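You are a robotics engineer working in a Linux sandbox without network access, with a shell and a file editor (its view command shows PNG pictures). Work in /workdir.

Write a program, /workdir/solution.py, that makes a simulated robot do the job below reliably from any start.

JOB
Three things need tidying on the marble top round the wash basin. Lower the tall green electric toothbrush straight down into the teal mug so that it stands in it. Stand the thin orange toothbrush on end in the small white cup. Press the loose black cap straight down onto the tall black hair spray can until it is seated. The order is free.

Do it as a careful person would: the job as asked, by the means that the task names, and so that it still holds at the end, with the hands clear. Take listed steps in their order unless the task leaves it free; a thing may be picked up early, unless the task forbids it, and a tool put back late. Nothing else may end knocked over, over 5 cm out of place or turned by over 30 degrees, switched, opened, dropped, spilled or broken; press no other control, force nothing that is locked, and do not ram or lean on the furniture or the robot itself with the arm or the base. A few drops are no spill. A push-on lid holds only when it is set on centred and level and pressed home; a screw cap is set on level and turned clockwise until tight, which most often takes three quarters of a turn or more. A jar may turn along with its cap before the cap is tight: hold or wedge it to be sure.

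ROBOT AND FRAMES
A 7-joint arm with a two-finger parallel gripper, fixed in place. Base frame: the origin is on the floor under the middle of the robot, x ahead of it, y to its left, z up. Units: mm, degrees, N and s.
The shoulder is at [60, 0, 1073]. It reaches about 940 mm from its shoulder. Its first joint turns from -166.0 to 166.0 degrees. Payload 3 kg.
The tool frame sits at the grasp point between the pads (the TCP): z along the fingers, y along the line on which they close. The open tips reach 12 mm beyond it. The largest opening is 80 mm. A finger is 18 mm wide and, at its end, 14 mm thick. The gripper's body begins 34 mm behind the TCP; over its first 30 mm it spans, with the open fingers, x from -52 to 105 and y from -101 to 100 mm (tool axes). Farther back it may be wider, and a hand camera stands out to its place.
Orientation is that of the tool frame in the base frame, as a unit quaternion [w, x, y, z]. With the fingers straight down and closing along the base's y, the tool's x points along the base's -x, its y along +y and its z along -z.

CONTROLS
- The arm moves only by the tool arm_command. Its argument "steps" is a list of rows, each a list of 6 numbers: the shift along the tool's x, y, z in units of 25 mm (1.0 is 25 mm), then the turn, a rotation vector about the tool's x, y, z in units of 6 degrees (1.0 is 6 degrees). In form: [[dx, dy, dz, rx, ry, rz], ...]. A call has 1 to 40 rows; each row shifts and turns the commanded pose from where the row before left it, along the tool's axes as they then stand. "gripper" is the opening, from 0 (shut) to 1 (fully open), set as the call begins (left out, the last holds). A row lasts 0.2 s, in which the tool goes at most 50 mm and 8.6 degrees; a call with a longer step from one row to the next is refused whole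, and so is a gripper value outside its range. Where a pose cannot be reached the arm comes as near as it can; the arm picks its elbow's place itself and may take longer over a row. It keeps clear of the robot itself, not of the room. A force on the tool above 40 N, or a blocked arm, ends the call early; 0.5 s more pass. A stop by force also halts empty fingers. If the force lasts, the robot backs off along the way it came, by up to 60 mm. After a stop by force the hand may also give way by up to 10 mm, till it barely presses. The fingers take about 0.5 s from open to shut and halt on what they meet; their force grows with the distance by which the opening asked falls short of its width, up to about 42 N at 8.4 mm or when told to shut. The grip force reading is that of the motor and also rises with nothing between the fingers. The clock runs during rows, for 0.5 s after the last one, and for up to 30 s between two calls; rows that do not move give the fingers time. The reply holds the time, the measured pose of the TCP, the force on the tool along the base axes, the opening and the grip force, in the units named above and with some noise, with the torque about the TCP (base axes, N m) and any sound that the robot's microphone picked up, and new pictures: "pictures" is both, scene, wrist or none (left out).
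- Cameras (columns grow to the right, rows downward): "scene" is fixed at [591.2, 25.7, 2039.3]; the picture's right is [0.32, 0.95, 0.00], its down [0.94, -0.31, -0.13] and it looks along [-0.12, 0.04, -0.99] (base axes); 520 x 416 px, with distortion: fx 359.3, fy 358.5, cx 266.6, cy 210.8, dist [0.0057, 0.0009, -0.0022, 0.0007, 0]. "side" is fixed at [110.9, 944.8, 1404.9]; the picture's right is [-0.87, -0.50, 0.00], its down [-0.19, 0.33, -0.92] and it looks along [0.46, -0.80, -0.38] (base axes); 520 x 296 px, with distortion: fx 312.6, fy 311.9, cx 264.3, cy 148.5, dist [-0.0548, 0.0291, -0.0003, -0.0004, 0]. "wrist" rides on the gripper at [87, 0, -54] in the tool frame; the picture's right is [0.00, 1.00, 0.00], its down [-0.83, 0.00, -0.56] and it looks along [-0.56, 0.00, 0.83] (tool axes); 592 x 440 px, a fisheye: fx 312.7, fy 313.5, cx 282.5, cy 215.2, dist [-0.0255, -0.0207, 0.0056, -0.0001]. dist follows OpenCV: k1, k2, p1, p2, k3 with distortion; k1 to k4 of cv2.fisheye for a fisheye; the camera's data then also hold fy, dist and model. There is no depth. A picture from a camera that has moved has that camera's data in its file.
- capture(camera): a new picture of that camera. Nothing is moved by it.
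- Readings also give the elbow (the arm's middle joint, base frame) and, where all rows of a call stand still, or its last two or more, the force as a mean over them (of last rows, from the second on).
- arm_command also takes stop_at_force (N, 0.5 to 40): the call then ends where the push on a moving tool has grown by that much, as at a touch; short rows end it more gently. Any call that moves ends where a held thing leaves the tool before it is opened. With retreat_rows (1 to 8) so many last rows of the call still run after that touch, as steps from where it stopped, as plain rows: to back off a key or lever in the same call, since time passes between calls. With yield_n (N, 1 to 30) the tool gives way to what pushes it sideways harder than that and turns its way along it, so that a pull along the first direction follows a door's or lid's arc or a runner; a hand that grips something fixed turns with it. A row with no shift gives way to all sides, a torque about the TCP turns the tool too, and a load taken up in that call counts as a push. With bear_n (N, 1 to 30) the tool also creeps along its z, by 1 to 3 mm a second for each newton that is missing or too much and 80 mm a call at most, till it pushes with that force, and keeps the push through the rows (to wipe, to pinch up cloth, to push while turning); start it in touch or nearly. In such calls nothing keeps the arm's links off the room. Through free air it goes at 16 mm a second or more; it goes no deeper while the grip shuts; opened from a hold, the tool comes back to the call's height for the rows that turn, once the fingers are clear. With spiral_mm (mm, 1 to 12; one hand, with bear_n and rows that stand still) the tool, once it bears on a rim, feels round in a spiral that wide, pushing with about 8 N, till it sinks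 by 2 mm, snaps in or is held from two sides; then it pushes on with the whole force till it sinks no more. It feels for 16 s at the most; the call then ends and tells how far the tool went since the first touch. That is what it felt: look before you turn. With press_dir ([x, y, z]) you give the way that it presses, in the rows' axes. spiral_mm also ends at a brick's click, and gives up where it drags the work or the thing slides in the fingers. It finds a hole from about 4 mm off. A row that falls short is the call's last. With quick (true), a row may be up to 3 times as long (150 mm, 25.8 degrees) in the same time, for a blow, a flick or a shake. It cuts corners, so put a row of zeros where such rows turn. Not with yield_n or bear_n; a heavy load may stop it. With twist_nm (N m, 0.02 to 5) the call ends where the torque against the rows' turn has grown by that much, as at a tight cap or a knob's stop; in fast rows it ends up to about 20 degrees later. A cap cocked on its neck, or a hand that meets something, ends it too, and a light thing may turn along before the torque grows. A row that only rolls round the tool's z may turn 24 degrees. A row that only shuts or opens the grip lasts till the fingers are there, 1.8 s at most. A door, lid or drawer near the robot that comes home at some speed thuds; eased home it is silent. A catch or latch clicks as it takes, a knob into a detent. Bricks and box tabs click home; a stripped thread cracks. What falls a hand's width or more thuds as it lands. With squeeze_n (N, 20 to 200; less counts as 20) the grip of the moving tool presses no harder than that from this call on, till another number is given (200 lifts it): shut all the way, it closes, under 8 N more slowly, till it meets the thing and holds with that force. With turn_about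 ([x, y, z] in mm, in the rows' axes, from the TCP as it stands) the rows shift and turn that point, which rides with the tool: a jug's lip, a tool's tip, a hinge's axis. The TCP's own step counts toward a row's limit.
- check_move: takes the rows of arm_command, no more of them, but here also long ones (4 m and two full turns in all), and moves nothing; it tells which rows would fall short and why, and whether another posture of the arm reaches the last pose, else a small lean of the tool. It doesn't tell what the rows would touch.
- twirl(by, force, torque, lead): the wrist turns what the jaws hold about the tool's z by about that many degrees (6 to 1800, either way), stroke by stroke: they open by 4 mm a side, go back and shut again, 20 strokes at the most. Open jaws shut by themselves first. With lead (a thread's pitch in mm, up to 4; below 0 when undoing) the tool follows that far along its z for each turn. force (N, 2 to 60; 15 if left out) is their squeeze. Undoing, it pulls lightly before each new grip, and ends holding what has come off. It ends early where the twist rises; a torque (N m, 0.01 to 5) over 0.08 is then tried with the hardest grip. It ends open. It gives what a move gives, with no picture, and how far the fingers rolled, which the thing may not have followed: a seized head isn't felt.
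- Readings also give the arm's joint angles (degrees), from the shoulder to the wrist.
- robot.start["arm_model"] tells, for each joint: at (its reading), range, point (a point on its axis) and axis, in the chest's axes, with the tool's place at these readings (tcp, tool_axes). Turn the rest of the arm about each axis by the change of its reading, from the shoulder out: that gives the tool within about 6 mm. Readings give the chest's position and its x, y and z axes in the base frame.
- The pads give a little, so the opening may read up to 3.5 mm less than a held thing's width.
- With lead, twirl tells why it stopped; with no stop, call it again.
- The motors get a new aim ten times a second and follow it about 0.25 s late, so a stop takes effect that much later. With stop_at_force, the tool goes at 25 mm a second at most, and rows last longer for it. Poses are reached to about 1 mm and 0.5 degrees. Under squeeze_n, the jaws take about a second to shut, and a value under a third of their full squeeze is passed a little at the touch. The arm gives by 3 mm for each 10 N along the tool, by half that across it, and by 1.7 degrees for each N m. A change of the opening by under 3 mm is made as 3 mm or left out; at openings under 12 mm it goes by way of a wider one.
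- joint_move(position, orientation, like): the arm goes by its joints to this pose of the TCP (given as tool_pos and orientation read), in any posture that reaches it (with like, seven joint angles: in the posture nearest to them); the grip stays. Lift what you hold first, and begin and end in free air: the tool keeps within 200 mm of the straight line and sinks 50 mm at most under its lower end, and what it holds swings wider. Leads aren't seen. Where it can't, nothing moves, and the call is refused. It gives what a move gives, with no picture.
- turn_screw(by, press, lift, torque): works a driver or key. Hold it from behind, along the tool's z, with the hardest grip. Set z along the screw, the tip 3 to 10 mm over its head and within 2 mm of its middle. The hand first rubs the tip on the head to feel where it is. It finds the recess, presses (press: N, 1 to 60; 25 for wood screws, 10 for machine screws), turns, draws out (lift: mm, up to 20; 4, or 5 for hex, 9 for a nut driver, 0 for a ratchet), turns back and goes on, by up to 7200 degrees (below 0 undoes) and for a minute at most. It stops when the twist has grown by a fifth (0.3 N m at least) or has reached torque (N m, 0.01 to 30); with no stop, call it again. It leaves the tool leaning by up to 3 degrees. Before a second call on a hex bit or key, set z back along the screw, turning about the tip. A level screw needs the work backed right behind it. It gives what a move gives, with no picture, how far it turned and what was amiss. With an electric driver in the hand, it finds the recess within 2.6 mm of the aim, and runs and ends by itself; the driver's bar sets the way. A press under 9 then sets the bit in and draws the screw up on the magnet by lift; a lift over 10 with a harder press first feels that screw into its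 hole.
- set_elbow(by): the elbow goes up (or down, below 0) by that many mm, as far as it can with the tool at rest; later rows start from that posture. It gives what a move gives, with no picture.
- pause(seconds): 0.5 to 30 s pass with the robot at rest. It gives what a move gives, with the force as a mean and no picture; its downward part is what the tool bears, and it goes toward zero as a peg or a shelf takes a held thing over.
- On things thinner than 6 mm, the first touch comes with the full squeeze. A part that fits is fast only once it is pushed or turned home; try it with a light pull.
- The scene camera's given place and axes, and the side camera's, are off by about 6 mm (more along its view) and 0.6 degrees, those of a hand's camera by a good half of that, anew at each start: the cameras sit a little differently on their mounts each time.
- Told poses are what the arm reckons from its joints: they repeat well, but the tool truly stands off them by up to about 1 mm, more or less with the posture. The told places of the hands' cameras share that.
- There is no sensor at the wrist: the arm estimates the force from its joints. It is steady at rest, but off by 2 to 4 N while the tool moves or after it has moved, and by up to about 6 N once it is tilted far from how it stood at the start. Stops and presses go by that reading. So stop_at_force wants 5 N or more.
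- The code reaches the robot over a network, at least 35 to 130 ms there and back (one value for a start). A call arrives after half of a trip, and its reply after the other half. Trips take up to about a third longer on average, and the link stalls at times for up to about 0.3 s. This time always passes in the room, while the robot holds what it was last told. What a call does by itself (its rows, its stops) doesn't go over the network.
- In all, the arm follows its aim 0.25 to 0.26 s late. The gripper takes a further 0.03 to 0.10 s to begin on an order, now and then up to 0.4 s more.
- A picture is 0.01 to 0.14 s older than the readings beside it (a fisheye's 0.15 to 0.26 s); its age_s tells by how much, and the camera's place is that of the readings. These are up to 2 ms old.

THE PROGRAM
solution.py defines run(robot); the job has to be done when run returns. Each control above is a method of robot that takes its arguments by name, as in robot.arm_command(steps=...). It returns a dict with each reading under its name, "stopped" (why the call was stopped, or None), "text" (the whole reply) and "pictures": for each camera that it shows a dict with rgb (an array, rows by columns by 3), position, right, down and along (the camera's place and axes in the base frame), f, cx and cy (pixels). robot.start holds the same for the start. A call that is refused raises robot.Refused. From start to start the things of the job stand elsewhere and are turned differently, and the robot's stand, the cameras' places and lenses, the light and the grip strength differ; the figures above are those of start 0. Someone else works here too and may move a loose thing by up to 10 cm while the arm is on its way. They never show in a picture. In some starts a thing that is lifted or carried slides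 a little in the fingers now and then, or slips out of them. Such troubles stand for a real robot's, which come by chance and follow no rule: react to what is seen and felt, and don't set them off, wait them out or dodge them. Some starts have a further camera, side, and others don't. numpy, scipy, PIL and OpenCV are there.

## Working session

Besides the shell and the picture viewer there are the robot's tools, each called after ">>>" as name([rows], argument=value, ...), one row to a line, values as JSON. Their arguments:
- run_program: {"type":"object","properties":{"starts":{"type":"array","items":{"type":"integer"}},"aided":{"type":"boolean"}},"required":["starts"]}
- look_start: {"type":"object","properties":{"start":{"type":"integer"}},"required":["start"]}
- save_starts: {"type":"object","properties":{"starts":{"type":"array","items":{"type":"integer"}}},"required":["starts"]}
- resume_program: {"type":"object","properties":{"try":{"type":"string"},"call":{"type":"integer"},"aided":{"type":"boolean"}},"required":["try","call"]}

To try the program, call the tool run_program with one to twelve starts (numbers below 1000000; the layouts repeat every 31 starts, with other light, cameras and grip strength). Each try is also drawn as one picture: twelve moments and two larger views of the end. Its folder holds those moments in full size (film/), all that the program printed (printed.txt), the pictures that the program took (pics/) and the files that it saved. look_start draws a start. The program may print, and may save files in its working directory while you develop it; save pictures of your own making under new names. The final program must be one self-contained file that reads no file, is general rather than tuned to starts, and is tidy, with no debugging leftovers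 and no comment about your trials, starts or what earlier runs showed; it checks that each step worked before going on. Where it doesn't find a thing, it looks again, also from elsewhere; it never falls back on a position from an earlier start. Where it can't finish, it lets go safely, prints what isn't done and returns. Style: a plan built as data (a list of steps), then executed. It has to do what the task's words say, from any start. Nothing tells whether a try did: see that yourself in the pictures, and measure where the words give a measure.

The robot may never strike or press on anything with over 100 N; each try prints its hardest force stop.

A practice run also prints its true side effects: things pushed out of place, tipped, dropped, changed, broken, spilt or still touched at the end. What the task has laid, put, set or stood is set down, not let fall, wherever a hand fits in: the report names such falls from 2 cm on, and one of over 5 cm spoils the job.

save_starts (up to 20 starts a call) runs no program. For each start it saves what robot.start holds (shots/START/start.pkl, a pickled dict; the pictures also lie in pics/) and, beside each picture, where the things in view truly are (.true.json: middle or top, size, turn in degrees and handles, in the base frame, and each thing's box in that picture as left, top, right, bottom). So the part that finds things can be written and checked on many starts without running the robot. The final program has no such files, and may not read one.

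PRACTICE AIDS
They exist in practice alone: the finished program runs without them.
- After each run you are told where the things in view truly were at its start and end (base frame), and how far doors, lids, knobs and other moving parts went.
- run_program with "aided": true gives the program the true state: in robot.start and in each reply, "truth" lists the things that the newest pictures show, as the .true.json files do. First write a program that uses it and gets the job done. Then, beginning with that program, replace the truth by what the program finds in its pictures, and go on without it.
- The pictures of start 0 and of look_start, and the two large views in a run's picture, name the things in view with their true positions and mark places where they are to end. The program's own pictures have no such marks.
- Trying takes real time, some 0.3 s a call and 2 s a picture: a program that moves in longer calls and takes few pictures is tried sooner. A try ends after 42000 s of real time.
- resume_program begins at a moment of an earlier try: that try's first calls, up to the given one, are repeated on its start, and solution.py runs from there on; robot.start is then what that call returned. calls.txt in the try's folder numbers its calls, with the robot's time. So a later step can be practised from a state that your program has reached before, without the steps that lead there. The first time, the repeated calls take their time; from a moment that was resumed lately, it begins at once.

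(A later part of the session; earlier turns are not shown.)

```bash
cd /workdir && cat src/50_planner.py
```

```text
# ---------------------------------------------------------------- choosing grasps and routes

# How a thing may be held: stations along its axis and slants (angle of the fingers to its axis, whether the
# camera is on the side of its top), each with a penalty; finger openings; the squeeze; the widths that a good grip
# reads; how far it can slide down in the fingers without falling out; and where a fingertip may press on it as it
# lies. Fingers keep away from the electric toothbrush's button, which is 100 mm from its foot.
Holds = namedtuple("Holds", "stations slants openings squeeze widths sag presses")
HOLDS = {
    ELECTRIC: Holds({122: 0, 75: 4, 45: 5},
                    {(80, True): 0, (90, True): 0.5, (105, True): 2, (120, True): 2.5, (135, True): 3,
                     (45, False): 3, (55, False): 2.5, (75, False): 2.5, (90, False): 3, (108, False): 3},
                    (64, 48, 38), 200, (20, 32), 65, (25, 12, 45, 130)),
    BRUSH: Holds({108: 0, 95: 0.2, 120: 0.4, 82: 1, 55: 5, 30: 6},
                 {(70, True): 0, (80, True): 0, (90, True): 0.3, (105, True): 1, (120, True): 2, (135, True): 3,
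                  (50, False): 2.5, (70, False): 2, (90, False): 2, (108, False): 2.5},
                 (32, 21), 200, (5, 17), 40, (80, 55, 105, 30, 10, 130, 170)),
    CAP: Holds({25: 0, 15: 4},
               {(22, False): 0, (12, False): 0.3, (28, False): 0.4, (0, False): 0.6, (40, False): 2, (60, False): 3,
                (80, False): 4, (15, True): 2.5, (40, True): 2.5, (65, True): 3, (90, True): 3,
                (118, False): 4, (135, False): 5, (160, False): 5, (150, True): 4, (180, True): 5},
               (78, 64), 20, (34, 50), 15, (20,)),
}
STANDOFF, LIFT, RETREAT = 90.0, 70.0, 70.0
# What it costs to set a thing down and take it anew.
DETOUR = 12.0

# A pose of the hand at its work, the posture that reaches it, the fingers' opening there and what it costs.
Option = namedtuple("Option", "pose q opening cost")


def stacked(poses):
    return np.array([pose.pos for pose in poses]), np.array([pose.rot for pose in poses])


def sweeps_of(poses, rise, back):
    """For each pose, the shifts that lead straight up from it and back along the fingers."""
    return np.array([[rise * UP, -back * pose.rot[:, 2]] for pose in poses])


def setting(hold, goal, like):
    """The pose that puts a held thing at the goal, with the hand turned as nearly as can be like the given axes."""
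    rot = turn_between(like @ hold.axis, goal.axis) @ like
    return Pose(goal.foot - rot @ hold.foot, rot)


def tightness(clearance):
    return np.where(clearance < 0, np.inf, 3 * np.exp(-np.maximum(clearance, 0) / 7))


def spread(points, apart, count):
    """The first so many of some points that lie well apart from each other."""
    chosen = []
    for point in points:
        if len(chosen) < count and all(np.linalg.norm(point - other) > apart for other in chosen):
            chosen.append(point)
    return chosen


class Planner:
    def __init__(self, chain, vanity, things):
        self.chain, self.vanity, self.things = chain, vanity, things

    def space(self, without=()):
        return Space(self.vanity, self.chain.shoulder, [t for m, t in self.things.items() if m not in without])

    def posture_cost(self, q, space):
        _, _, points, axes = self.chain.forward(q)
        links = space.room(link_balls(points, axes), own=True)
        folded = ramp(q[:, 5], 125, 155) + ramp(points[:, 3, 2], 1200, 1050)
        return 3 * np.sum(self.chain.strain(q) ** 10, 1) + 3 * folded + tightness(links / 2)

    def reach(self, poses, sweeps, space, near):
        """For each pose the best posture that also follows its sweep (shifts from the pose), and its cost."""
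        pos, rot = stacked(poses)
        seeds = np.vstack([near, self.chain.seeds(pos.mean(0))])
        pos, rot, sweeps = (np.repeat(a, len(seeds), 0) for a in (pos, rot, sweeps))
        q, good = self.chain.solve(pos, rot, np.tile(seeds, (len(poses), 1)), 36, 26)
        cost = np.where(good, self.posture_cost(q, space) + np.abs(q - near).max(1) / 250, np.inf)
        for shifts in sweeps.transpose(1, 0, 2):
            moved, good = self.chain.solve(pos + shifts, rot, q, 5, 0)
            good &= np.abs(moved - q).max(1) < 45
            cost += np.where(good, self.posture_cost(moved, space) / 3, np.inf)
        best = cost.reshape(len(poses), -1).argmin(1) + len(seeds) * np.arange(len(poses))
        return q[best], cost[best]

    @staticmethod
    def hand_cost(poses, opening, shifts, space):
        """How tight the room is for the hand in each pose and on the ways that lead from it."""
        pos, rot = stacked(poses)
        spheres = carried(hand_balls(opening), pos, rot)
        gap = np.where(space.headroom(spheres) < 0, -1.0, space.clearance(spheres))
        for shift, share in itertools.product(shifts.transpose(1, 0, 2), (0.15, 0.35, 0.6, 0.8, 1.0)):
            free = np.flatnonzero(gap >= 0)
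            if len(free):
                moved = carried(hand_balls(opening), pos[free] + share * shift[free], rot[free])
                gap[free] = np.minimum(gap[free], space.clearance(moved))
        return tightness(gap)

    def options(self, poses, sweeps, openings, space, near, penalty=0.0):
        """The poses that hand and arm can take and sweep from, the cheapest first."""
        costs = np.array([self.hand_cost(poses, w, sweeps, space) + 0.4 * k for k, w in enumerate(openings)])
        cost = costs.min(0) + penalty
        away = np.array([pose.rot[:2, 2] @ unit((pose.pos - self.chain.shoulder)[:2]) for pose in poses])
        chosen = [k for k in np.argsort(cost - away)[:14] if np.isfinite(cost[k])]
        if not chosen:
            return []
        q, strain = self.reach([poses[k] for k in chosen], sweeps[chosen], space, near)
        found = [Option(poses[k], q[i], openings[costs[:, k].argmin()], cost[k] + strain[i])
                 for i, k in enumerate(chosen)]
        return sorted((option for option in found if np.isfinite(option.cost)), key=lambda option: option.cost)

    def off_the_ground(self, poses, opening):
        """Grasps raised until the fingertips are free; the cost is endless where they then miss the thing's middle."""
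        pos, rot = stacked(poses)
        fingers = carried(finger_balls(opening), pos, rot)
        rises = np.maximum(1.5 - np.min(self.vanity.height(fingers[..., :3]) - fingers[..., 3], 1), 0)
        depths = np.abs(rot[:, 2]) @ [9, 0, 12] - rises
        return [pose.shifted(rise * UP) for pose, rise in zip(poses, rises)], tightness(5 * (depths - 1))

    @staticmethod
    def grasps(thing):
        """For each hold, the least penalised first: its penalty and the poses round the thing that take it."""
        holds, frame = HOLDS[thing.model], turn_between(UP, thing.axis)
        if thing.is_lying:
            rolls = bearing(-UP @ frame) + np.array([0, -9, 9]) * (1 if thing.model is BRUSH else 2)
        else:
            rolls = np.arange(0, 360, 12.0)
        for penalty, station, slant in sorted((a + b, s, slant) for s, a in holds.stations.items()
                                              for slant, b in holds.slants.items()):
            poses = [Pose(thing.at(station), frame @ hand_turn(roll, *slant)) for roll in rolls]
            if np.all(thing_distance(BODY_BALLS[:, :3], thing.seen_from(poses[0])) > BODY_BALLS[:, 3]):
                yield penalty, poses

    def places(self, hold, goal, hover, near):
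        """Options for bringing a held thing down to the goal from so high above it."""
        level = turn_between(hold.axis, goal.axis)
        poses = [setting(hold, goal, turn(goal.axis * roll) @ level) for roll in np.arange(0, 360, 10.0)]
        space = self.space(without=[hold.model] + ([CAN] if goal.foot[2] > COUNTER + 100 else []))
        return self.options(poses, sweeps_of(poses, hover, RETREAT), HOLDS[hold.model].openings, space, near)

    def transfer(self, thing, goal, hover, near, limit=18.0):
        """The cheapest pick from which the thing can be brought to the goal, with the cost of both, or None."""
        best, space, openings = None, self.space(without=[thing.model]), HOLDS[thing.model].openings
        for penalty, poses in self.grasps(thing):
            if penalty + 1.5 > limit:
                break
            poses, shallow = self.off_the_ground(poses, openings[0])
            picks = self.options(poses, sweeps_of(poses, LIFT, STANDOFF), openings, space, near, penalty + shallow)
            if picks and picks[0].cost + 0.5 < limit:
                places = self.places(thing.seen_from(picks[0].pose), goal, hover, picks[0].q)
                for pick, place in itertools.product(picks[:5], places[:5]):
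                    cost = pick.cost + place.cost + np.abs(pick.q - place.q).max() / 200
                    if cost < limit:
                        limit, best = cost, pick._replace(cost=cost)
        return best

    def rests(self, thing):
        """Places on the open marble for setting a thing down, upright ones first."""
        model, space, spots = thing.model, self.space(without=[thing.model]), self.vanity.spots(15)
        spots = spots[self.vanity.marble_margin(self.vanity.local(spots)) > 35]
        room = space.clearance(np.pad(spots + 120 * UP, ((0, 0), (0, 1)))[:, None])
        merit = np.minimum(room, 130) - np.linalg.norm(spots - thing.foot, axis=1) / 15
        spots = spread(spots[np.argsort(-merit)], 70, 4)
        for axis in (UP, *heading(self.vanity.yaw + np.arange(0, 360, 45.0)), -UP):
            height = model.height / 2 if axis[2] else model.rest_height
            for spot in spots if axis[2] == 0 or model is CAP or model is ELECTRIC and axis[2] > 0 else ():
                rest = Thing(model, spot + (height + 3) * UP - axis * model.height / 2, axis)
                ends = self.vanity.local(rest.at(np.array([0.2, 0.8]) * model.height))
                if space.clearance(thing_balls(rest)[None])[0] > 8 and self.vanity.edge_margin(ends).min() > 15:
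                    yield rest

    def restage(self, thing, goal, hover, near):
        """A pick, if there is one, and the place on the marble from where the thing is then better to take."""
        for rest in self.rests(thing):
            pick = self.transfer(thing, rest, LIFT, near)
            if pick and (thing.foot[2] < COUNTER if rest.tilt > 135 else self.transfer(rest, goal, hover, near, 12)):
                return pick._replace(cost=DETOUR + pick.cost / 4), rest
        return None, None

    def slides(self, thing):
        """Shifts that are open to a thing where it lies and give the hand room, the likeliest first."""
        space, model, middle = self.space(without=[thing.model]), thing.model, thing.middle
        shifts = box(*[np.arange(-286, 287, 13.0)] * 2, [0])
        if thing.is_lying and model is not BRUSH:
            # Anything round rolls from under the fingers, except along its length.
            shifts = np.outer(np.arange(-286, 287, 13.0), thing.axis)
        shifts[:, 2] += self.vanity.height(middle) - self.vanity.height(middle + shifts)
        line = thing.at(np.linspace(0.15, 0.8, 5) * model.height)
        shifts = shifts[self.vanity.edge_margin(self.vanity.local(line + shifts[:, None])).min(1) > 10]
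        body = thing_balls(thing)[None]
        least, lowest = min(space.clearance(body)[0] - 0.5, 4), min(space.headroom(body)[0], 0) - 6
        for share in np.linspace(0.1, 1, 10):
            moved = body + np.pad(share * shifts, ((0, 0), (0, 1)))[:, None]
            level = np.abs(self.vanity.height(middle + share * shifts) - self.vanity.height(middle)) < 4
            shifts = shifts[level & (space.clearance(moved) > least) & (space.headroom(moved) > lowest)]
        cost, opening = np.full(len(shifts), np.inf), HOLDS[model].openings[0]
        grasps = [(penalty, pose) for penalty, poses in self.grasps(thing) for pose in poses[::3]]
        for penalty, pose in grasps[:16] if len(shifts) else ():
            moved, shallow = self.off_the_ground([pose.shifted(shift) for shift in shifts], opening)
            tight = self.hand_cost(moved, opening, sweeps_of(moved, LIFT, STANDOFF), space)
            cost = np.minimum(cost, penalty + shallow + tight)
        order = np.argsort(cost + np.linalg.norm(shifts, axis=1) / 200)
        return spread(shifts[order[np.isfinite(cost[order])]], 30, 12)

    def press(self, points, shift, space, near):
        """The best option, or None, for setting the shut fingertips on one of some points and sliding them so far."""
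        ways = box((0, 12, 24, 36, 50), np.arange(0, 360, 20), np.arange(0, 360, 30))
        ways = ways[(ways[:, 0] > 0) | (ways[:, 2] == 0)]
        rots = [hand_turn(azimuth, tilt, False) @ turn(spin * UP) for tilt, azimuth, spin in ways]
        slopes = np.array([rot[2] for rot in rots]).round(3)
        corners, penalty = -np.sign(slopes) * [9, 14, 12], np.abs(slopes) @ [1, 4, 0]
        sweeps = np.array([[STANDOFF * UP, shift, shift + STANDOFF * UP]] * len(rots))
        for point in points:
            poses = [Pose(point - rot @ corner, rot) for rot, corner in zip(rots, corners)]
            for option in self.options(poses, sweeps, (0,), space, near, penalty):
                return option
        return None

    def drag(self, thing, goal, hover, near, limit):
        """A fingertip's press on a thing and the shift after which it can be taken well, or at least moved, or None."""
        best, space, model = None, self.space(without=[thing.model]), thing.model
        if not thing.is_lying and (model is not CAP or thing.tilt > 90):
            return None
        rise = model.rest_height if thing.is_lying else model.height / 2
        points = thing.at(np.array(HOLDS[model].presses)) + rise * UP
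        for shift in self.slides(thing):
            fare = 2 + np.linalg.norm(shift) / 200
            press = fare + 1.5 < limit and self.press(points, shift, space, near)
            if press:
                fare += press.cost / 2
                after = self.transfer(thing.shifted(shift), goal, hover, near, limit - fare)
                if not after and fare + DETOUR < limit:
                    after, _ = self.restage(thing.shifted(shift), goal, hover, near)
                if after and fare + after.cost < limit:
                    limit, best = fare + after.cost, (press, shift)
        return best

    def vantages(self, hover, q, hold):
        """Poses that have a straight free way to the hover, the nearest first."""
        space, spheres = self.space(), np.vstack([hand_balls(30), thing_balls(hold)])
        back, side = -unit(hover.rot[:, 2] * [1, 1, 0]), hover.rot[:, 1]
        shifts = box((25, 50, 75, 100, 130, 160), (0, 45, -45, 75, -75, 105, -105), (5, 45)) @ [back, side, UP]
        for shift in sorted(shifts, key=np.linalg.norm):
            pos = hover.pos + np.linspace(0.15, 1, 6)[:, None] * shift
            if space.room(carried(spheres, pos, np.tile(hover.rot, (6, 1, 1)))).min() > 5:
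                moved, good = self.chain.solve(pos, hover.rot[None], np.tile(q, (6, 1)), 12, 0)
                if good.all() and np.isfinite(self.posture_cost(moved, space)).all():
                    yield hover.shifted(shift)

    def route(self, start, end, hand, load=None):
        """Postures that lead from start to end through free air, for a hand given as spheres and what it holds."""
        space, hub = self.space(), self.vanity.world([-110, 0, 360])

        def clearances(q):
            pos, rot, points, axes = self.chain.forward(q)
            gaps = [space.room(carried(hand, pos, rot)), space.room(link_balls(points, axes), own=True)]
            if load:
                spheres = carried(thing_balls(load), pos, rot)
                gaps += [space.room(spheres - [0, 0, sag, 0]) for sag in (0, HOLDS[load.model].sag)]
            return np.array(gaps).T

        def raised(q, ease):
            pose = self.chain.pose(q)
            pos = np.array([pose.pos + rise * UP + share * (hub - pose.pos) for rise, share in shifts])
            return self.chain.solve(pos, pose.rot[None], np.tile(q, (len(pos), 1)), 12 + ease, ease)[0]

        def passable(a, b, margin):
            q = a + np.linspace(0, 1, int(np.abs(b - a).max() / 2) + 2)[:, None] * (b - a)
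            leeway = [gaps - 2 + 0.7 * np.abs(q - at).max(1, keepdims=True) for at, gaps in zip(nodes, at_ends)]
            return np.all(clearances(q) > np.minimum(np.min(leeway, 0), margin))

        shifts = [(60, 0), (130, 0), (240, 0), (0, 0.3), (70, 0.4), (140, 0.4), (30, 0.8), (100, 1)]
        nodes = np.vstack([raised(q, ease) for q in (start, end, (start + end) / 2) for ease in (0, 12)])
        nodes = np.vstack([start, end, nodes[np.abs(nodes[:, 2]) < max(abs(start[2]), abs(end[2]), 90) + 15]])
        at_ends, dice = clearances(nodes[:2]), np.random.default_rng(0)
        for margin in (25, 12, 12, 8):
            steps = np.abs(nodes[:, None] - nodes)
            lengths, sound = steps.max(-1) + steps.sum(-1) / 5 + 10, set()
            for _ in range(120):
                distance, before = dijkstra(lengths, indices=1, return_predecessors=True)
                if not np.isfinite(distance[0]):
                    break
                path = [0]
                while path[-1] != 1:
                    path.append(before[path[-1]])
                for a, b in zip(path, path[1:]):
                    if (a, b) not in sound and not passable(nodes[a], nodes[b], margin):
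                        lengths[a, b] = lengths[b, a] = np.inf
                        break
                    sound.add((a, b))
                else:
                    return nodes[path[1:]]
            others = np.clip(nodes + dice.normal(0, 15, nodes.shape), self.chain.low + 5, self.chain.high - 5)
            nodes = np.vstack([nodes, others[np.argsort(-clearances(others).min(1))[:8]]])
        raise Trouble("no free way for the arm")
```

```bash
cd /workdir && sed -n 95,125p src/70_skills.py && cat src/35_tracker.py src/45_space.py
```

```text
        """Rises clear of whatever may have come to stand below and finds the things anew, beginning near a place."""
        self.rise()
        tracker = self.tracker
        for model in models:
            tracker.things.pop(model, None)
        if not self.hold:
            self.arm.grip(80)
            self.planner.things = {UNKNOWN: Thing(UNKNOWN, tracker.vanity.origin, UP)}
        this, other = (LEFT_LOOKOUTS, RIGHT_LOOKOUTS)[::1 if tracker.vanity.local(near)[1] > 0 else -1]
        try:
            self.look_for(models, this + OTHER_LOOKOUTS + other)
        finally:
            self.planner.things = tracker.things

    def find_the_vanity(self):
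        chain = self.arm.chain
        self.arm.grip(80)
        for azimuth, radius in ((0, 270), (-40, 270), (40, 270), (0, 350), (-85, 270), (85, 270)):
            pose = Pose(chain.shoulder + radius * heading(azimuth) + 280 * UP, hand_turn(azimuth, 0, False))
            q, _ = chain.solve(pose.pos[None], pose.rot[None], np.array([[azimuth, -30, 0, 110, 0, 90, 0.0]]), 40, 25)
            self.arm.swing(q)
            view = self.arm.look()
            vanity = find_vanity(view)
            if vanity:
                return vanity, view
        raise Trouble("the wash basin is nowhere to be seen")

    def survey(self):
        """Finds the vanity, calibrates the camera on its marble and finds the things on it."""
        vanity, overview = self.find_the_vanity()
        self.tracker = Tracker(vanity)
# ---------------------------------------------------------------- keeping track of what is where

# Where each of the loose things belongs: in or on what, and with its foot how high above the foot of that.
SEATS = {ELECTRIC: (MUG, VESSEL_FLOOR), BRUSH: (CUP, VESSEL_FLOOR), CAP: (CAN, CAP_SEAT)}
NEEDED = (MUG, ELECTRIC, CUP, BRUSH, CAN, CAP)
BYSTANDERS = (SOAP, GEL, SHAMPOO, ROSE)
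# The score from which an outline counts as found.
FOUND = {MUG: 0.6, ELECTRIC: 0.5, CUP: 0.5, BRUSH: 0.5, CAN: 0.35, CAP: 0.6,
         SOAP: 0.3, GEL: 0.3, SHAMPOO: 0.4, ROSE: 0.4}
Area = namedtuple("Area", "middle radius")
EVERYWHERE = Area(0, np.inf)


class Tracker:
    """The places of the things that are not in the hand, each with the views that show it there."""

    def __init__(self, vanity):
        self.vanity, self.things, self.evidence = vanity, {}, {}
        self.doubted, self.delivered = set(), set()

    def knows(self, model):
        return model in self.things and model not in self.doubted

    def sight(self, model, views):
        return Sight(views, model, [thing for thing in self.things.values() if thing.model is not model])

    def goal(self, model):
        target, height = SEATS[model]
        return Thing(model, self.things[target].at(height), UP)

    def is_vacant(self, model, points, slack=0.0):
        """For each point, whether it lies outside the footprints of the other things that stand about."""
        vacant = np.ones(len(points), bool)
        for other in self.things.values():
            if other.model is not model and other.model not in self.delivered and other.tilt < 10:
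                vacant &= np.linalg.norm((points - other.foot)[:, :2], axis=1) > other.model.bulk[0][2] - slack
        return vacant

    def free_spots(self, model, spots, area):
        inside = np.linalg.norm((spots - area.middle)[:, :2], axis=1) < area.radius
        return spots[inside & self.is_vacant(model, spots)]

    def lying(self, model, views, area):
        """Places of a thing that lies on the marble or in the basin, about the spots that show its colour."""
        def resting(points):
            height = COUNTER + self.vanity.surface(self.vanity.local(points)) + model.rest_height
            return np.column_stack([points[:, :2], height])

        spots = resting(self.free_spots(model, self.vanity.spots(5, basin_too=True), area))
        colour = sum(np.nan_to_num(view.read(view.cue(model.parts[0].cue), spots)) for view in views)
        spot, angle, share = box(np.argsort(-colour)[:120], np.arange(0, 360, 6.0), (0.2, 0.5, 0.8)).T
        core = model.core * heading(angle)
        feet = resting(spots[spot.astype(int)] - share[:, None] * core)
        return feet, unit(resting(feet + core) - feet)

    def in_vessel(self, model):
        """Places of a thing in its vessel, upright or leaning."""
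        vessel = SEATS[model][0]
        play = vessel.bulk[0][2] - 4 - model.bulk[0][2]
        shifts = play * np.vstack([[0, 0, 0], heading(np.arange(0, 360, 30.0)), heading(np.arange(0, 360, 60.0)) / 2])
        feet, mouths = np.repeat(shifts, len(shifts), 0), np.tile(shifts, (len(shifts), 1))
        return self.goal(model).foot + 0.8 * feet, unit(mouths - 0.8 * feet + vessel.height * UP)

    def candidates(self, model, views, area):
        """Batches of places where a thing may be, each with its freedom and a handicap for being unusual."""
        spots = self.free_spots(model, self.vanity.spots(6), area)
        yield spots, np.tile(UP, (len(spots), 1)), STANDING, 0.0
        if model in SEATS:
            feet, axes = self.lying(model, views, area)
            flat = np.isclose(feet[:, 2], COUNTER + model.rest_height) & np.isclose(axes[:, 2], 0)
            handicap = 0.0 if model is BRUSH else 0.1
            yield feet[flat], axes[flat], LYING, handicap
            yield feet[~flat], axes[~flat], LOOSE, handicap + 0.08
        if model is CAP:
            spots = self.free_spots(model, self.vanity.spots(6, basin_too=True), area)
            spots = spots[self.vanity.marble_margin(self.vanity.local(spots)) < 20]
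            yield spots - np.outer(self.vanity.height(spots), UP), np.tile(UP, (len(spots), 1)), LOOSE, 0.15

    def best_place(self, model, views, area=EVERYWHERE):
        sight, best = self.sight(model, views), (None, -1.0, None)
        for feet, axes, freedom, handicap in self.candidates(model, views, area):
            if len(feet):
                thing, score = sight.search(feet, axes, freedom)
                if not self.is_vacant(model, thing.at(np.linspace(0, model.height, 12)), slack=10).all():
                    handicap += 0.25
                if score - handicap > best[1]:
                    best = thing, score - handicap, freedom
        thing, score, freedom = best
        return thing and right_way_round(sight, thing, freedom), score, freedom

    def in_seat(self, model, views):
        """The thing's best place in or on what it belongs to, with a score that allows for its being half hidden."""
        if model not in SEATS or SEATS[model][0] not in self.things:
            return None, 0.0, None
        sight = self.sight(model, views)
        if model is CAP:
            return self.goal(CAP), sight.colour("black", self.things[CAN].at(np.array([184.0, 190, 196]))), IN_VESSEL
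        sight.least = 0.35
        thing, score = sight.search(*self.in_vessel(model), IN_VESSEL)
        return thing, score + 0.15, IN_VESSEL

    def find(self, model, views):
        """Looks for a thing all over the vanity and in its seat, there first if it was put there."""
        self.things.pop(model, None)
        self.doubted.discard(model)
        for search in (self.in_seat, self.best_place)[::1 if model in self.delivered else -1]:
            thing, score, freedom = search(model, views)
            if score > FOUND[model]:
                self.things[model], self.evidence[model] = thing, (views, freedom)
                self.delivered = self.delivered | {model} if freedom is IN_VESSEL else self.delivered - {model}
                return True
        return False

    def follow(self, model, view, closely):
        """Brings a thing's place up to date with a new view. False if it is no longer there."""
        thing, (views, freedom), sight = self.things[model], self.evidence[model], self.sight(model, [view])
        middle, (stay, shown) = thing.at(model.core / 2), sight.judge(thing)
        if shown < (0.35 if closely else 0.7):
            return not (closely and self.shows_elsewhere(sight, thing))
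        score = max(stay, sight.judge(sight.fit(thing, freedom, 4))[0])
        if not closely:
            return score > 0.2 * FOUND[model]
        if score < 0.4 * FOUND[model] or thing.is_lying and has_slid(sight, thing):
            return False
        # From very near, the hand's shadow runs into the cap's outline.
        if model is not CAP or np.linalg.norm(view.pos - middle) > 150:
            if model is CAP and stay < 0.85 and shown > 0.7:
                # From afar, a cap on its side looks much like one that stands.
                thing, _, freedom = self.best_place(CAP, [view], Area(middle, 30))
            views = views[-3:] + [view]
            sight = self.sight(model, views)
            self.things[model] = right_way_round(sight, sight.fit(thing, freedom, 4), freedom)
            self.evidence[model] = views, freedom
        return True

    def shows_elsewhere(self, sight, thing):
        """Whether a thing whose own place is hidden shows plainly at another one nearby."""
        model, views = thing.model, [view for view, _ in sight.views]
        other, score, _ = self.best_place(model, views, Area(thing.at(model.core / 2), 150))
        return score > FOUND[model] + 0.15 and other.offset(thing) > 12 and sight.judge(other)[1] > 0.5

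    def is_seated(self, model):
        return self.knows(model) and self.knows(SEATS[model][0]) and model in self.delivered


def has_slid(sight, thing):
    """A lying thing that was moved along its length still fills part of its old outline, but fits better farther on."""
    steps = box(np.arange(-100, 101, 10), np.arange(-12, 13, 2), [0])
    feet = thing.foot + steps @ [thing.axis, np.cross(UP, thing.axis), UP]
    scores, _ = sight.contrast(feet, np.tile(thing.axis, (len(feet), 1)), 2.0)
    return scores.max() > scores[np.abs(steps[:, 0]) <= 10].max() + 0.22


def brush_merit(sight, brush):
    """The toothbrush is broad at the handle and narrow at the neck."""
    taper = np.clip(sight.girth(brush, 20, 60) - sight.girth(brush, 124, 148), -4, 4)
    return sight.judge(brush)[0] + 0.08 * np.nansum(taper) / max(np.isfinite(taper).sum(), 1)


def cap_merit(sight, cap):
    """The cap's open end is far darker than its shut one."""
    merit, disc = 0.0, 12 * heading(np.arange(0, 360, 30.0)) @ turn_between(UP, cap.axis).T
    for view, covers in sight.views:
        facing = unit(view.pos - cap.middle) @ cap.axis
        end = cap.at(CAP.height * (facing > 0)) + disc
        light = view.read(view.cue("light"), end)[uncovered(view, covers, end)]
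        if np.isfinite(light).sum() > 6:
            merit += np.sign(facing) * ramp(abs(facing), 0.15, 0.5) * np.clip(np.nanmedian(light) + 2.15, -0.5, 0.5)
    return merit


def right_way_round(sight, thing, freedom):
    """Toothbrush and cap show much the same outline end for end."""
    if thing.model is CAP:
        return thing if cap_merit(sight, thing) >= 0 else Thing(CAP, thing.at(CAP.height), -thing.axis)
    if thing.model is BRUSH and thing.is_lying:
        turned = [sight.fit(Thing(BRUSH, thing.at(length), -thing.axis), freedom) for length in (145, 160, 180, 200)]
        return max([thing] + turned, key=lambda brush: brush_merit(sight, brush))
    return thing


class Hold:
    """A thing in the fingers: its place in the tool frame, and how it looked there when it was gripped."""
    TOLERANCE = {ELECTRIC: 0.2, BRUSH: 0.33, CAP: 0.15}

    def __init__(self, thing, view, opening):
        held = thing.seen_from(view.tool)
        self.thing = replace(held, foot=held.foot * [1, 0, 1], axis=unit(held.axis * [1, 0, 1]))
        self.model, self.opening, self.cue = thing.model, opening, thing.model.parts[0].cue
        coloured = ((cover(view, [thing], grow=-1) < 1e3) & (view.cue(self.cue) > 0.6)).astype(np.uint8)
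        self.pixels = cv2.morphologyEx(coloured, cv2.MORPH_OPEN, np.ones((9, 9))) > 0

    def lost_share(self, view):
        return np.sum(view.cue(self.cue)[self.pixels] < 0.25) / max(self.pixels.sum(), 500)

    def has_shifted(self, view, opening):
        thinner = self.model is not CAP and abs(opening - self.opening) > 1.5
        return thinner or self.lost_share(view) > self.TOLERANCE[self.model]
# ---------------------------------------------------------------- free space

def balls(x, y, z, radius, counts, margin):
    """Spheres (x, y, z, radius) that stand for a box with a margin round it."""
    centres = box(*(np.linspace(low + radius, high - radius, n) for (low, high), n in zip((x, y, z), counts)))
    return np.column_stack([centres, np.full(len(centres), radius + margin)])


def finger_balls(opening):
    w = opening / 2
    shank = np.array([[0, w + 10, -15, 11], [0, w + 14, -23, 12], [0, w + 17, -30, 12]])
    finger = np.vstack([balls((-9, 9), (w, w + 14), (-9, 12), 2, (3, 2, 3), 0), shank])
    return np.vstack([finger, finger * [1, -1, 1, 1]])


BODY_BALLS = np.vstack([
    balls((-20, 20), (-102, 102), (-62, -34), 9, (3, 12, 2), 3),
    balls((-30, 30), (-102, 102), (-106, -56), 16, (2, 8, 2), 4),
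    balls((-52, -26), (-17, 17), (-88, -42), 8, (2, 2, 3), 3),
    [[x, y, z, 11] for x, z in ((97, -56), (107, -70), (98, -76), (89, -62)) for y in (-7, 7)],
    [[x, 0, z, 12] for x, z in ((45, -88), (60, -83), (75, -77))],
    [[0, 0, z, 52] for z in (-135, -165, -195, -220)], [[0, -72, -142, 32], [0, -50, -142, 32]]])


def hand_balls(opening):
    return np.vstack([finger_balls(opening), BODY_BALLS])


def thing_balls(thing):
    rows = []
    for h0, h1, r in thing.model.bulk:
        inset = min(r, (h1 - h0) / 2)
        rows += [[*thing.at(h), r] for h in np.linspace(h0 + inset, h1 - inset, int((h1 - h0) / max(r, 10)) + 1)]
    return np.array(rows)


def carried(spheres, pos, rot):
    """Spheres of the tool frame in a batch of tool poses."""
    centres = pos[:, None] + spheres[:, :3] @ rot.transpose(0, 2, 1)
    return np.concatenate([centres, np.broadcast_to(spheres[:, 3:], (len(pos), len(spheres), 1))], -1)


def link_balls(points, axes):
    """Spheres round the elbow, forearm and wrist, from the joints' points and axes."""
    wrist, back, side = points[:, 5], -axes[:, 4], axes[:, 5]
    knuckle = (wrist + points[:, 6]) / 2 - 50 * axes[:, 6]
    centres = [(points[:, 3], 90), (wrist, 64), (wrist + 70 * side, 58), (knuckle, 62),
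               *((wrist + back * d + 70 * side, 50) for d in (70, 140)),
               *((wrist + back * d, 70) for d in (210, 280, 350))]
    return np.stack([np.column_stack([c, np.full(len(c), r)]) for c, r in centres], 1)


def corner_distance(a, b):
    """Distance from the region where both a and b are below zero."""
    return np.hypot(np.maximum(a, 0), np.maximum(b, 0)) + np.minimum(np.maximum(a, b), 0)


def thing_distance(points, thing):
    along = (points - thing.foot) @ thing.axis
    radial = np.sqrt(np.maximum(np.sum((points - thing.foot) ** 2, -1) - along ** 2, 0))
    return np.min([corner_distance(radial - r, np.abs(along - (h0 + h1) / 2) - (h1 - h0) / 2)
                   for h0, h1, r in thing.model.bulk], 0)


class Space:
    """The vanity, the walls round it, the robot's own column and some things to keep clear of."""

    def __init__(self, vanity, shoulder, things):
        self.vanity, self.shoulder, self.things = vanity, shoulder, list(things)

    def headroom(self, spheres):
        """For a batch of sets of spheres: the least height over the counter and the bowl."""
        p = self.vanity.local(spheres[..., :3])
        floor = np.minimum(self.vanity.surface(p), 0)
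        return (corner_distance(p[..., 2] - floor, -self.vanity.edge_margin(p)) - spheres[..., 3]).min(-1)

    def clearance(self, spheres, own=False):
        """For a batch of sets of spheres: the least distance from all else. Spheres of the arm's own links say so."""
        points, p = spheres[..., :3], self.vanity.local(spheres[..., :3])
        x, y, z = np.moveaxis(p, -1, 0)
        ring = np.maximum(ellipse_distance(p[..., :2], RIM), -ellipse_distance(p[..., :2] - BOWL_MIDDLE, BOWL))
        tap = np.linalg.norm(np.maximum(np.abs(p - TAP_MIDDLE) - TAP_HALF, 0), axis=-1)
        gaps = [corner_distance(ring, np.abs(z) - RIM_HEIGHT), tap - 5,
                np.where(z > 105, MIRROR_FRAME, BACK_EDGE) - x, SIDE_WALLS - np.abs(y)]
        if not own:
            column = np.linalg.norm((points - self.shoulder)[..., :2], axis=-1)
            gaps.append(corner_distance(column - 150, points[..., 2] - self.shoulder[2] - 150))
        low, high = points.min((0, 1), initial=1e6) - 210, points.max((0, 1), initial=-1e6) + 210
        gaps += [thing_distance(points, thing) - 3 for thing in self.things
                 if np.all((low < thing.middle) & (thing.middle < high))]
        return (np.min(gaps, 0) - spheres[..., 3]).min(-1)

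    def room(self, spheres, own=False):
        return np.minimum(self.headroom(spheres), self.clearance(spheres, own))
```

```bash
cd /workdir && cat src/30_vision.py && cat dev/wrap.py dev/x2.py dev/caps.py && ls runs | tail -15
```

```text
# ---------------------------------------------------------------- finding things by their outlines

Edge = namedtuple("Edge", "points normals weights part")


def outline(model, feet, axes, camera):
    """The edges that a model shows to a camera, for a batch of places. Points that crowd together weigh less."""
    feet, axes = feet[:, None], axes[:, None]
    level = np.sum((camera - feet) * axes, -1)
    radial = camera - feet - level[..., None] * axes
    near = unit(radial)
    sideways = np.cross(axes, near)
    arc, lying = np.linspace(-0.85, 0.85, 7), abs(axes[..., 2]).mean() < 0.7
    for part in (part for part in model.parts if part.lying in (None, lying)):
        slope = (part.r1 - part.r0) / max(part.h1 - part.h0, 1)
        graze = np.arccos(np.clip((part.r0 + slope * (level - part.h0)) / np.linalg.norm(radial, axis=-1), -1, 1))
        front, back = arc * graze, np.pi + arc * (np.pi - graze)
        count = max(int((part.h1 - part.h0) / 12), 3)
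        along = np.tile(part.h0 + (np.arange(count) + 0.5) / count * (part.h1 - part.h0), 2)
        curves = {"S": (along, graze * np.repeat([-1, 1], count)),
                  "F": (part.h0, np.where(level > part.h0, front, back)),
                  "T": (part.h1, np.where(level > part.h1, back, front)),
                  "f": (part.h0, front / 2), "t": (part.h1, front / 2),
                  "R": (part.h1, np.linspace(0, 2 * np.pi, 16, endpoint=False) + 0 * graze)}
        for kind in part.edges:
            height, angle = np.reshape(curves[kind][0], (-1, 1)), curves[kind][1][..., None]
            spoke = np.cos(angle) * near + np.sin(angle) * sideways
            points = feet + part.proud * near + height * axes + (part.r0 + slope * (height - part.h0)) * spoke
            normals = np.cross(axes + slope * spoke if kind == "S" else np.cross(axes, spoke), unit(points - camera))
            spread = np.minimum(np.ptp(angle, axis=1), 1) * (np.linalg.norm(normals, axis=-1) if kind == "S" else 1)
            middle = feet + part.proud * near + axes * (part.h0 + part.h1) / 2 + part.r0 * spoke * (kind in "ft")
            normals = unit(normals) * np.sign(np.sum(normals * (points - middle), -1, keepdims=True))
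            yield Edge(points, normals, np.broadcast_to(ramp(spread, 0.1, 0.45), points.shape[:2]), part)


def cover(view, things, grow=2.0):
    """For each pixel, the distance to the nearest of the things that shows there."""
    image = np.full(view.hidden.shape, 1e4, np.float32)
    pieces = [ring for thing in things + ([view.load] if view.load else []) for ring in thing.rings(grow)]
    distances = [np.linalg.norm(piece - view.pos, axis=1).min() for piece in pieces]
    for k in np.argsort(distances)[::-1]:
        view.paint(image, pieces[k], float(distances[k]))
    return image


def uncovered(view, covers, points):
    return view.read(covers, points, order=0) > np.linalg.norm(points - view.pos, axis=-1)


class Sight:
    """Some views in which to find one thing, with the other things that may hide it."""

    def __init__(self, views, model, others):
        self.model, self.views = model, [(view, cover(view, others)) for view in views]
        # Where less than so many outlines' worth shows, the score is cut in proportion.
        self.least = 0.35 if len(views) == 1 else 1.0

    def colour(self, cue, points):
        """How strongly a colour shows at some points, on the mean."""
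        values = np.concatenate([view.read(view.cue(cue), points) for view, _ in self.views])
        return np.nansum(values) / max(np.isfinite(values).sum(), 1)

    def girth(self, thing, h0, h1):
        """For each view, how wide the thing's colour shows between two heights; NaN where these are hidden."""
        line, widths = thing.at(np.linspace(h0, h1, 8)), []
        for view, covers in self.views:
            across = unit(np.cross(thing.axis, line - view.pos))[:, None] * np.arange(-11, 12)[:, None]
            width = view.read(view.cue(self.model.parts[0].cue), line[:, None] + across).sum(1)
            shown = np.isfinite(width) & uncovered(view, covers, line)
            widths.append(width[shown].mean() if shown.sum() > 3 else np.nan)
        return np.array(widths)

    def contrast(self, feet, axes, width):
        """For a batch of places: the mean step in colour across the outline, and how many outlines' worth shows."""
        total, seen, count = 0.0, 0.0, 0
        for view, covers in self.views:
            for edge in outline(self.model, feet, axes, view.pos):
                reach = np.maximum(width, 2 * view.pixel_size(edge.points))[..., None]
                part, cue = edge.part, view.cue(edge.part.cue)
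                outer = edge.points + edge.normals * (np.minimum(reach, 1.8) if part.cue == "hollow" else reach)
                inner = edge.points - edge.normals * np.minimum(reach, (part.r0 + part.r1) / 2)
                step = view.read(cue, inner) - view.read(cue, outer)
                shown = edge.weights * (np.isfinite(step) & uncovered(view, covers, edge.points))
                total += (shown * np.clip(np.nan_to_num(step), -0.3, 0.6)).sum(1) / 0.6
                seen, count = seen + shown.sum(1), count + shown.shape[1]
        whole = count / len(self.views)
        return total / np.maximum(seen, whole * self.least), seen / whole

    def judge(self, thing):
        score, shown = self.contrast(thing.foot[None], thing.axis[None], 2.0)
        return float(score[0]), float(shown[0])

    def edges(self, thing, reach):
        """The edges found near the outline: model points, normals, offsets along these, and weights.

        Blur makes a part look thicker or thinner; the last result holds each part's effect on the offsets.
        """
        found, steps = [], np.linspace(-1, 1, 29)
        for view, covers in self.views:
            for edge in outline(self.model, thing.foot[None], thing.axis[None], view.pos):
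                points, normals = edge.points[0], edge.normals[0]
                pixel = view.pixel_size(points)
                offsets = np.outer(np.maximum(reach, 3 * pixel) + 1.5 * pixel, steps)
                values = view.read(view.cue(edge.part.cue), points[:, None] + normals[:, None] * offsets[..., None])
                fall = np.nan_to_num(values[:, :-4] - values[:, 4:], nan=-1.0)
                rows, k = np.arange(len(points)), (fall * (1 - 0.5 * steps[2:-2] ** 2))[:, 1:-1].argmax(1) + 1
                before, peak, after = fall[rows, k - 1], fall[rows, k], fall[rows, k + 1]
                spacing = offsets[:, 1] - offsets[:, 0]
                offset = offsets[rows, k + 2] + np.clip(vertex(before, peak, after), -1, 1) * spacing
                good = (peak > 0.06) & (np.minimum(before, after) > -0.5) & uncovered(view, covers, points)
                weight = np.sqrt(edge.weights[0] * np.clip(peak / 0.3, 0, 1)) / (pixel + 0.3)
                blur = np.outer(pixel + 0.3, [part is edge.part for part in self.model.parts])
                found.append(np.column_stack([points, normals, offset, weight, blur])[good])
        found = np.vstack(found)
        return found[:, :3], found[:, 3:6], found[:, 6], found[:, 7], found[:, 8:]

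    def fit(self, thing, freedom, reach=8.0):
        """The thing moved, within its freedom, until its outline lies on the edges."""
        start, pivot, moved = thing, thing.middle, np.zeros(6)
        shifts, turns = np.diag(freedom.shift), np.diag(np.radians(freedom.turn))
        for reach in (reach, reach / 2, reach / 4, 1.5):
            points, normals, offsets, weights, blur = self.edges(thing, reach)
            levers = np.cross(points - pivot, normals)
            rows = np.hstack([normals @ shifts, levers @ turns, 0.4 * blur]) * weights[:, None]
            wanted, prior = offsets * weights, np.append(moved, np.zeros(blur.shape[1]))
            step, scale = 0 * prior, np.maximum(reach * weights / 2, 1.0)
            for narrowing in (2.0, 1.0, 0.7, 0.5, 0.5):
                trust = 1 / (1 + ((wanted - rows @ step) / (scale * narrowing + 0.3)) ** 2)
                step = np.linalg.solve((rows.T * trust) @ rows + np.eye(len(step)), rows.T @ (trust * wanted) - prior)
            moved += step[:6]
            rot = turn(np.degrees(turns @ moved[3:]))
            thing = replace(start, foot=pivot + shifts @ moved[:3] + rot @ (start.foot - pivot), axis=rot @ start.axis)
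        return thing

    def search(self, feet, axes, freedom, width=5.0):
        """The best fit among a batch of places, with its score."""
        part = self.model.parts[0]
        core = feet[:, None] + axes[:, None] * np.linspace(part.h0, self.model.core, 6)[1:, None]
        colour = sum(np.nan_to_num(view.read(view.cue(part.cue), core), nan=0.2).mean(1) for view, _ in self.views)
        likely = np.argsort(-colour)[:2500]
        scores, _ = self.contrast(feet[likely], axes[likely], width)
        results, tried = [], []
        for k in likely[np.argsort(-scores)[:150]]:
            guess = Thing(self.model, feet[k], axes[k])
            if len(tried) < 5 and all(guess.offset(other) > 15 for other in tried):
                tried.append(guess)
                thing = self.fit(guess, freedom)
                results.append((thing, self.judge(thing)[0]))
        return max(results, key=lambda result: result[1])


# How far a fit may shift a thing along the base axes, and turn it about them.
Freedom = namedtuple("Freedom", "shift turn")
STANDING = Freedom((10, 10, 0), (0, 0, 0))
LYING = Freedom((10, 10, 0), (0, 0, 8))
LOOSE = Freedom((10, 10, 10), (8, 8, 8))
IN_VESSEL = Freedom((4, 4, 1), (4, 4, 0))
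import pickle as _pickle, time as _time
class _Spy:
    def __init__(s, robot):
        s._r, s.start, s.Refused, s.log = robot, robot.start, robot.Refused, []
        s._note('start', {}, robot.start); s.n = 0
    def _note(s, name, kw, o):
        s.log.append((name, kw, o))
    def __getattr__(s, name):
        def call(**kw):
            s.n += 1
            try: o = getattr(s._r, name)(**kw)
            except s.Refused as e:
                print('   #%d REFUSED %s %s' % (s.n, name, e)); raise
            s._note(name, dict(kw, n=s.n), o)
            if o.get('stopped') or o.get('heard'): _say('#%d %s stop=%s heard=%s F=%s at %s w=%s' % (s.n, name, str(o.get('stopped'))[:110], o.get('heard'), o.get('ft_force'), o.get('tool_pos'), o.get('grip_width')))
            return o
        return call
_TRACE = []
def _say(t): _TRACE.append(t)
_print = print
def print(*a): _print('[#%d]' % SPY.n, *a); _say(' '.join(map(str, a)))
_TN = {ELECTRIC: 'electric toothbrush', BRUSH: 'toothbrush', MUG: 'tooth mug', CUP: 'rinsing cup', CAN: 'hair spray can', CAP: 'hair spray can cap'}
def _err(t):
    if t is None: return 'None'
    c = t.at(t.model.height / 2); s = '%s c=%s tilt=%.0f b=%.0f' % (t.model.name.split()[-1], np.round(c, 1), t.tilt, bearing(t.axis))
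    for n, k, o in SPY.log[::-1]:
        if o.get('pictures'):
            for x in o.get('truth') or []:
                if x['name'] == _TN.get(t.model):
                    p = np.array(x.get('centre', x.get('top')), float); d = c - p
                    if 'centre' not in x: d[2] = 0
                    s += ' ERR=%s truetilt=%s' % (np.round(d, 1), x.get('tilt'))
            break
    return s
def _hook(cls, name, after):
    f = getattr(cls, name)
    def g(self, *a, **k):
        r = f(self, *a, **k); after(self, r, *a); return r
    setattr(cls, name, g)
_hook(Tracker, 'best_place', lambda s, r, m, v, *a: _say('#%d  search %s score %.2f %s' % (SPY.n, 'near' if a else 'all', r[1], _err(r[0]))))
_hook(Tracker, 'follow', lambda s, r, m, v, c: (c or not r) and _say('#%d follow %s %s %s' % (SPY.n, r, _err(s.things.get(m)), np.round(s.sight(m, [v]).judge(s.things[m]), 2) if m in s.things else m.name)))
_hook(Tidier, 'picture', lambda s, v: s.hold and _say('#%d held s=%.1f slant=%.1f w=%.1f lost=%.2f/%d %s' % (SPY.n, -s.hold.thing.foot @ s.hold.thing.axis, angle_between(-s.hold.thing.axis, UP), s.arm.opening, s.hold.lost_share(v), s.hold.pixels.sum(), _err(v.load))))
_hook(Tracker, 'in_seat', lambda s, r, m, v: r[0] and _say('#%d seated %s %.2f %s' % (SPY.n, m.name, r[1], _err(r[0]))))
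_hook(Planner, 'transfer', lambda s, r, t, *a: len(a) == 3 and t is s.things.get(t.model) and a[1] != LIFT and _say('#%d transfer %s %s' % (SPY.n, t.model.name, r and 'cost %.1f w%d' % (r.cost, r.opening))))
_hook(Planner, 'drag', lambda s, r, t, *a: _say('#%d drag %s' % (SPY.n, r and r[1])))
_hook(Planner, 'restage', lambda s, r, t, *a: _say('#%d restage %s' % (SPY.n, r[0] and (s.vanity.local(r[1].foot).round(), r[1].axis.round(1)))))
_f = View.__init__
def _vi(s, *a):
    _f(s, *a); s.n = SPY.n
View.__init__ = _vi
_STATE = []
_hook(Tidier, 'picture', lambda s, r: _STATE.append((SPY.n, {m.name: (t.foot, t.axis) for m, t in s.tracker.things.items()}, s.hold and (s.hold.model.name, s.hold.thing.foot, s.hold.thing.axis), s.arm.eye.mount_error.copy(), s.arm.eye.white.copy(), (*s.tracker.vanity.origin[:2], s.tracker.vanity.yaw))))
_run = globals().get('run')
def run(robot):
    spy = _Spy(robot); t = _time.process_time(); globals()['SPY'] = spy
    try: _run(spy)
    finally:
        _print('cpu %.0f s' % (_time.process_time() - t))
        for n, k, o in spy.log:
            for p in (o.get('pictures') or {}).values():
                p['rgb'] = cv2.imencode('.png', np.asarray(p['rgb'])[:, :, ::-1])[1].tobytes()
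        _pickle.dump(spy.log, open('log.pkl', 'wb')); _pickle.dump(_STATE, open('state.pkl', 'wb')); open('trace.txt', 'w').write('\n'.join(_TRACE) + '\n')
def _mkarm(robot):
    if 'arm_model' not in robot.start:
        a = Arm.__new__(Arm); a.robot, a.eye, a.snapped = robot, Eye(), False; a.note(robot.start); return a
    return Arm(robot)
def _tr(arm, tag, name='electric toothbrush'):
    o = arm.note(arm.robot.arm_command(steps=[STILL] * 2, pictures='both'), arm.aim)
    T = {t['name']: t for t in o['truth']}
    print(tag, 't', o['time_s'], 'tcp', o['tool_pos'], 'F', o['ft_force'], 'w', o['grip_width'], o.get('heard'), T.get(name))
def _run(robot):
    arm = _mkarm(robot)
    _tr(arm, 'down')
    arm.grip(64); _tr(arm, 'open')
    arm.glide(arm.aim.backed(70), step=8); _tr(arm, 'back')
    _tr(arm, 'wait'); _tr(arm, 'wait'); _tr(arm, 'wait')
"""each cap attempt: servo error, estimate errors, outcome"""
import sys,glob,re; sys.path.insert(0,'/workdir/dev')
from data import *
import pickle
rows=[]
for d in sorted(sum((glob.glob(f'/workdir/runs/{p}*_start*') for p in sys.argv[1:]),[])):
    try: log=pickle.load(open(d+'/log.pkl','rb'));S=pickle.load(open(d+'/state.pkl','rb'))
    except Exception: continue
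    R={k.get('n'):(k,o) for _,k,o in log};L=open(d+'/trace.txt').read()
    for i,s in enumerate(S):
        if not(s[2] and s[2][0]=='black cap') or 'spray can' not in s[1]: continue
        if i+1<len(S) and S[i+1][2]: continue
        n=s[0];hold=Thing(CAP,*s[2][1:]);m=re.search(r'#%d follow True can c=\[(.*?)\].*?ERR=\[(.*?)\]'%n,L);h=re.search(r'#%d held.*?ERR=\[(.*?)\]'%n,L)
        if not m or not h: continue
        can=np.array(m[1].split(),float);ec=np.array(m[2].split(),float);eh=np.array(h[1].split(),float)
        k=next((k for k in range(n+1,n+5) if R[k][0].get('stop_at_force')==6),0)
        if not k or R[k-1][1]['tool_pos'][2]<1050: continue
        o=R[k-1][1];p=pose_of(o)
        servo=(hold.carried_by(p).foot-can)[:2];true=servo-eh[:2]+ec[:2];a=unit(p.rot[:2,0]*-1);b=np.array([-a[1],a[0]]);F=np.array([a,b])
        snap=next((j-k for j in range(k,k+45) if j in R and 'snap' in str(R[j][1].get('heard'))),None)
        print(d.split('/')[-1],n,'tilt%.0f'%angle_between(-p.rot[:,2],UP),'servo',F@servo,'canerr',F@ec[:2],'holderr',F@eh[:2],'true',F@true,'%.1f'%np.linalg.norm(true),'snap',snap);rows.append([*F@servo,*F@ec[:2],*F@eh[:2],*F@true])
rows=np.array(rows);print(len(rows),'mean',rows.mean(0),'sd',rows.std(0))
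027_start60
027_start61
027_start62
028_start56
028_start63
028_start64
028_start65
028_start66
028_start67
028_start68
028_start69
028_start70
028_start71
028_start72
028_start73
```

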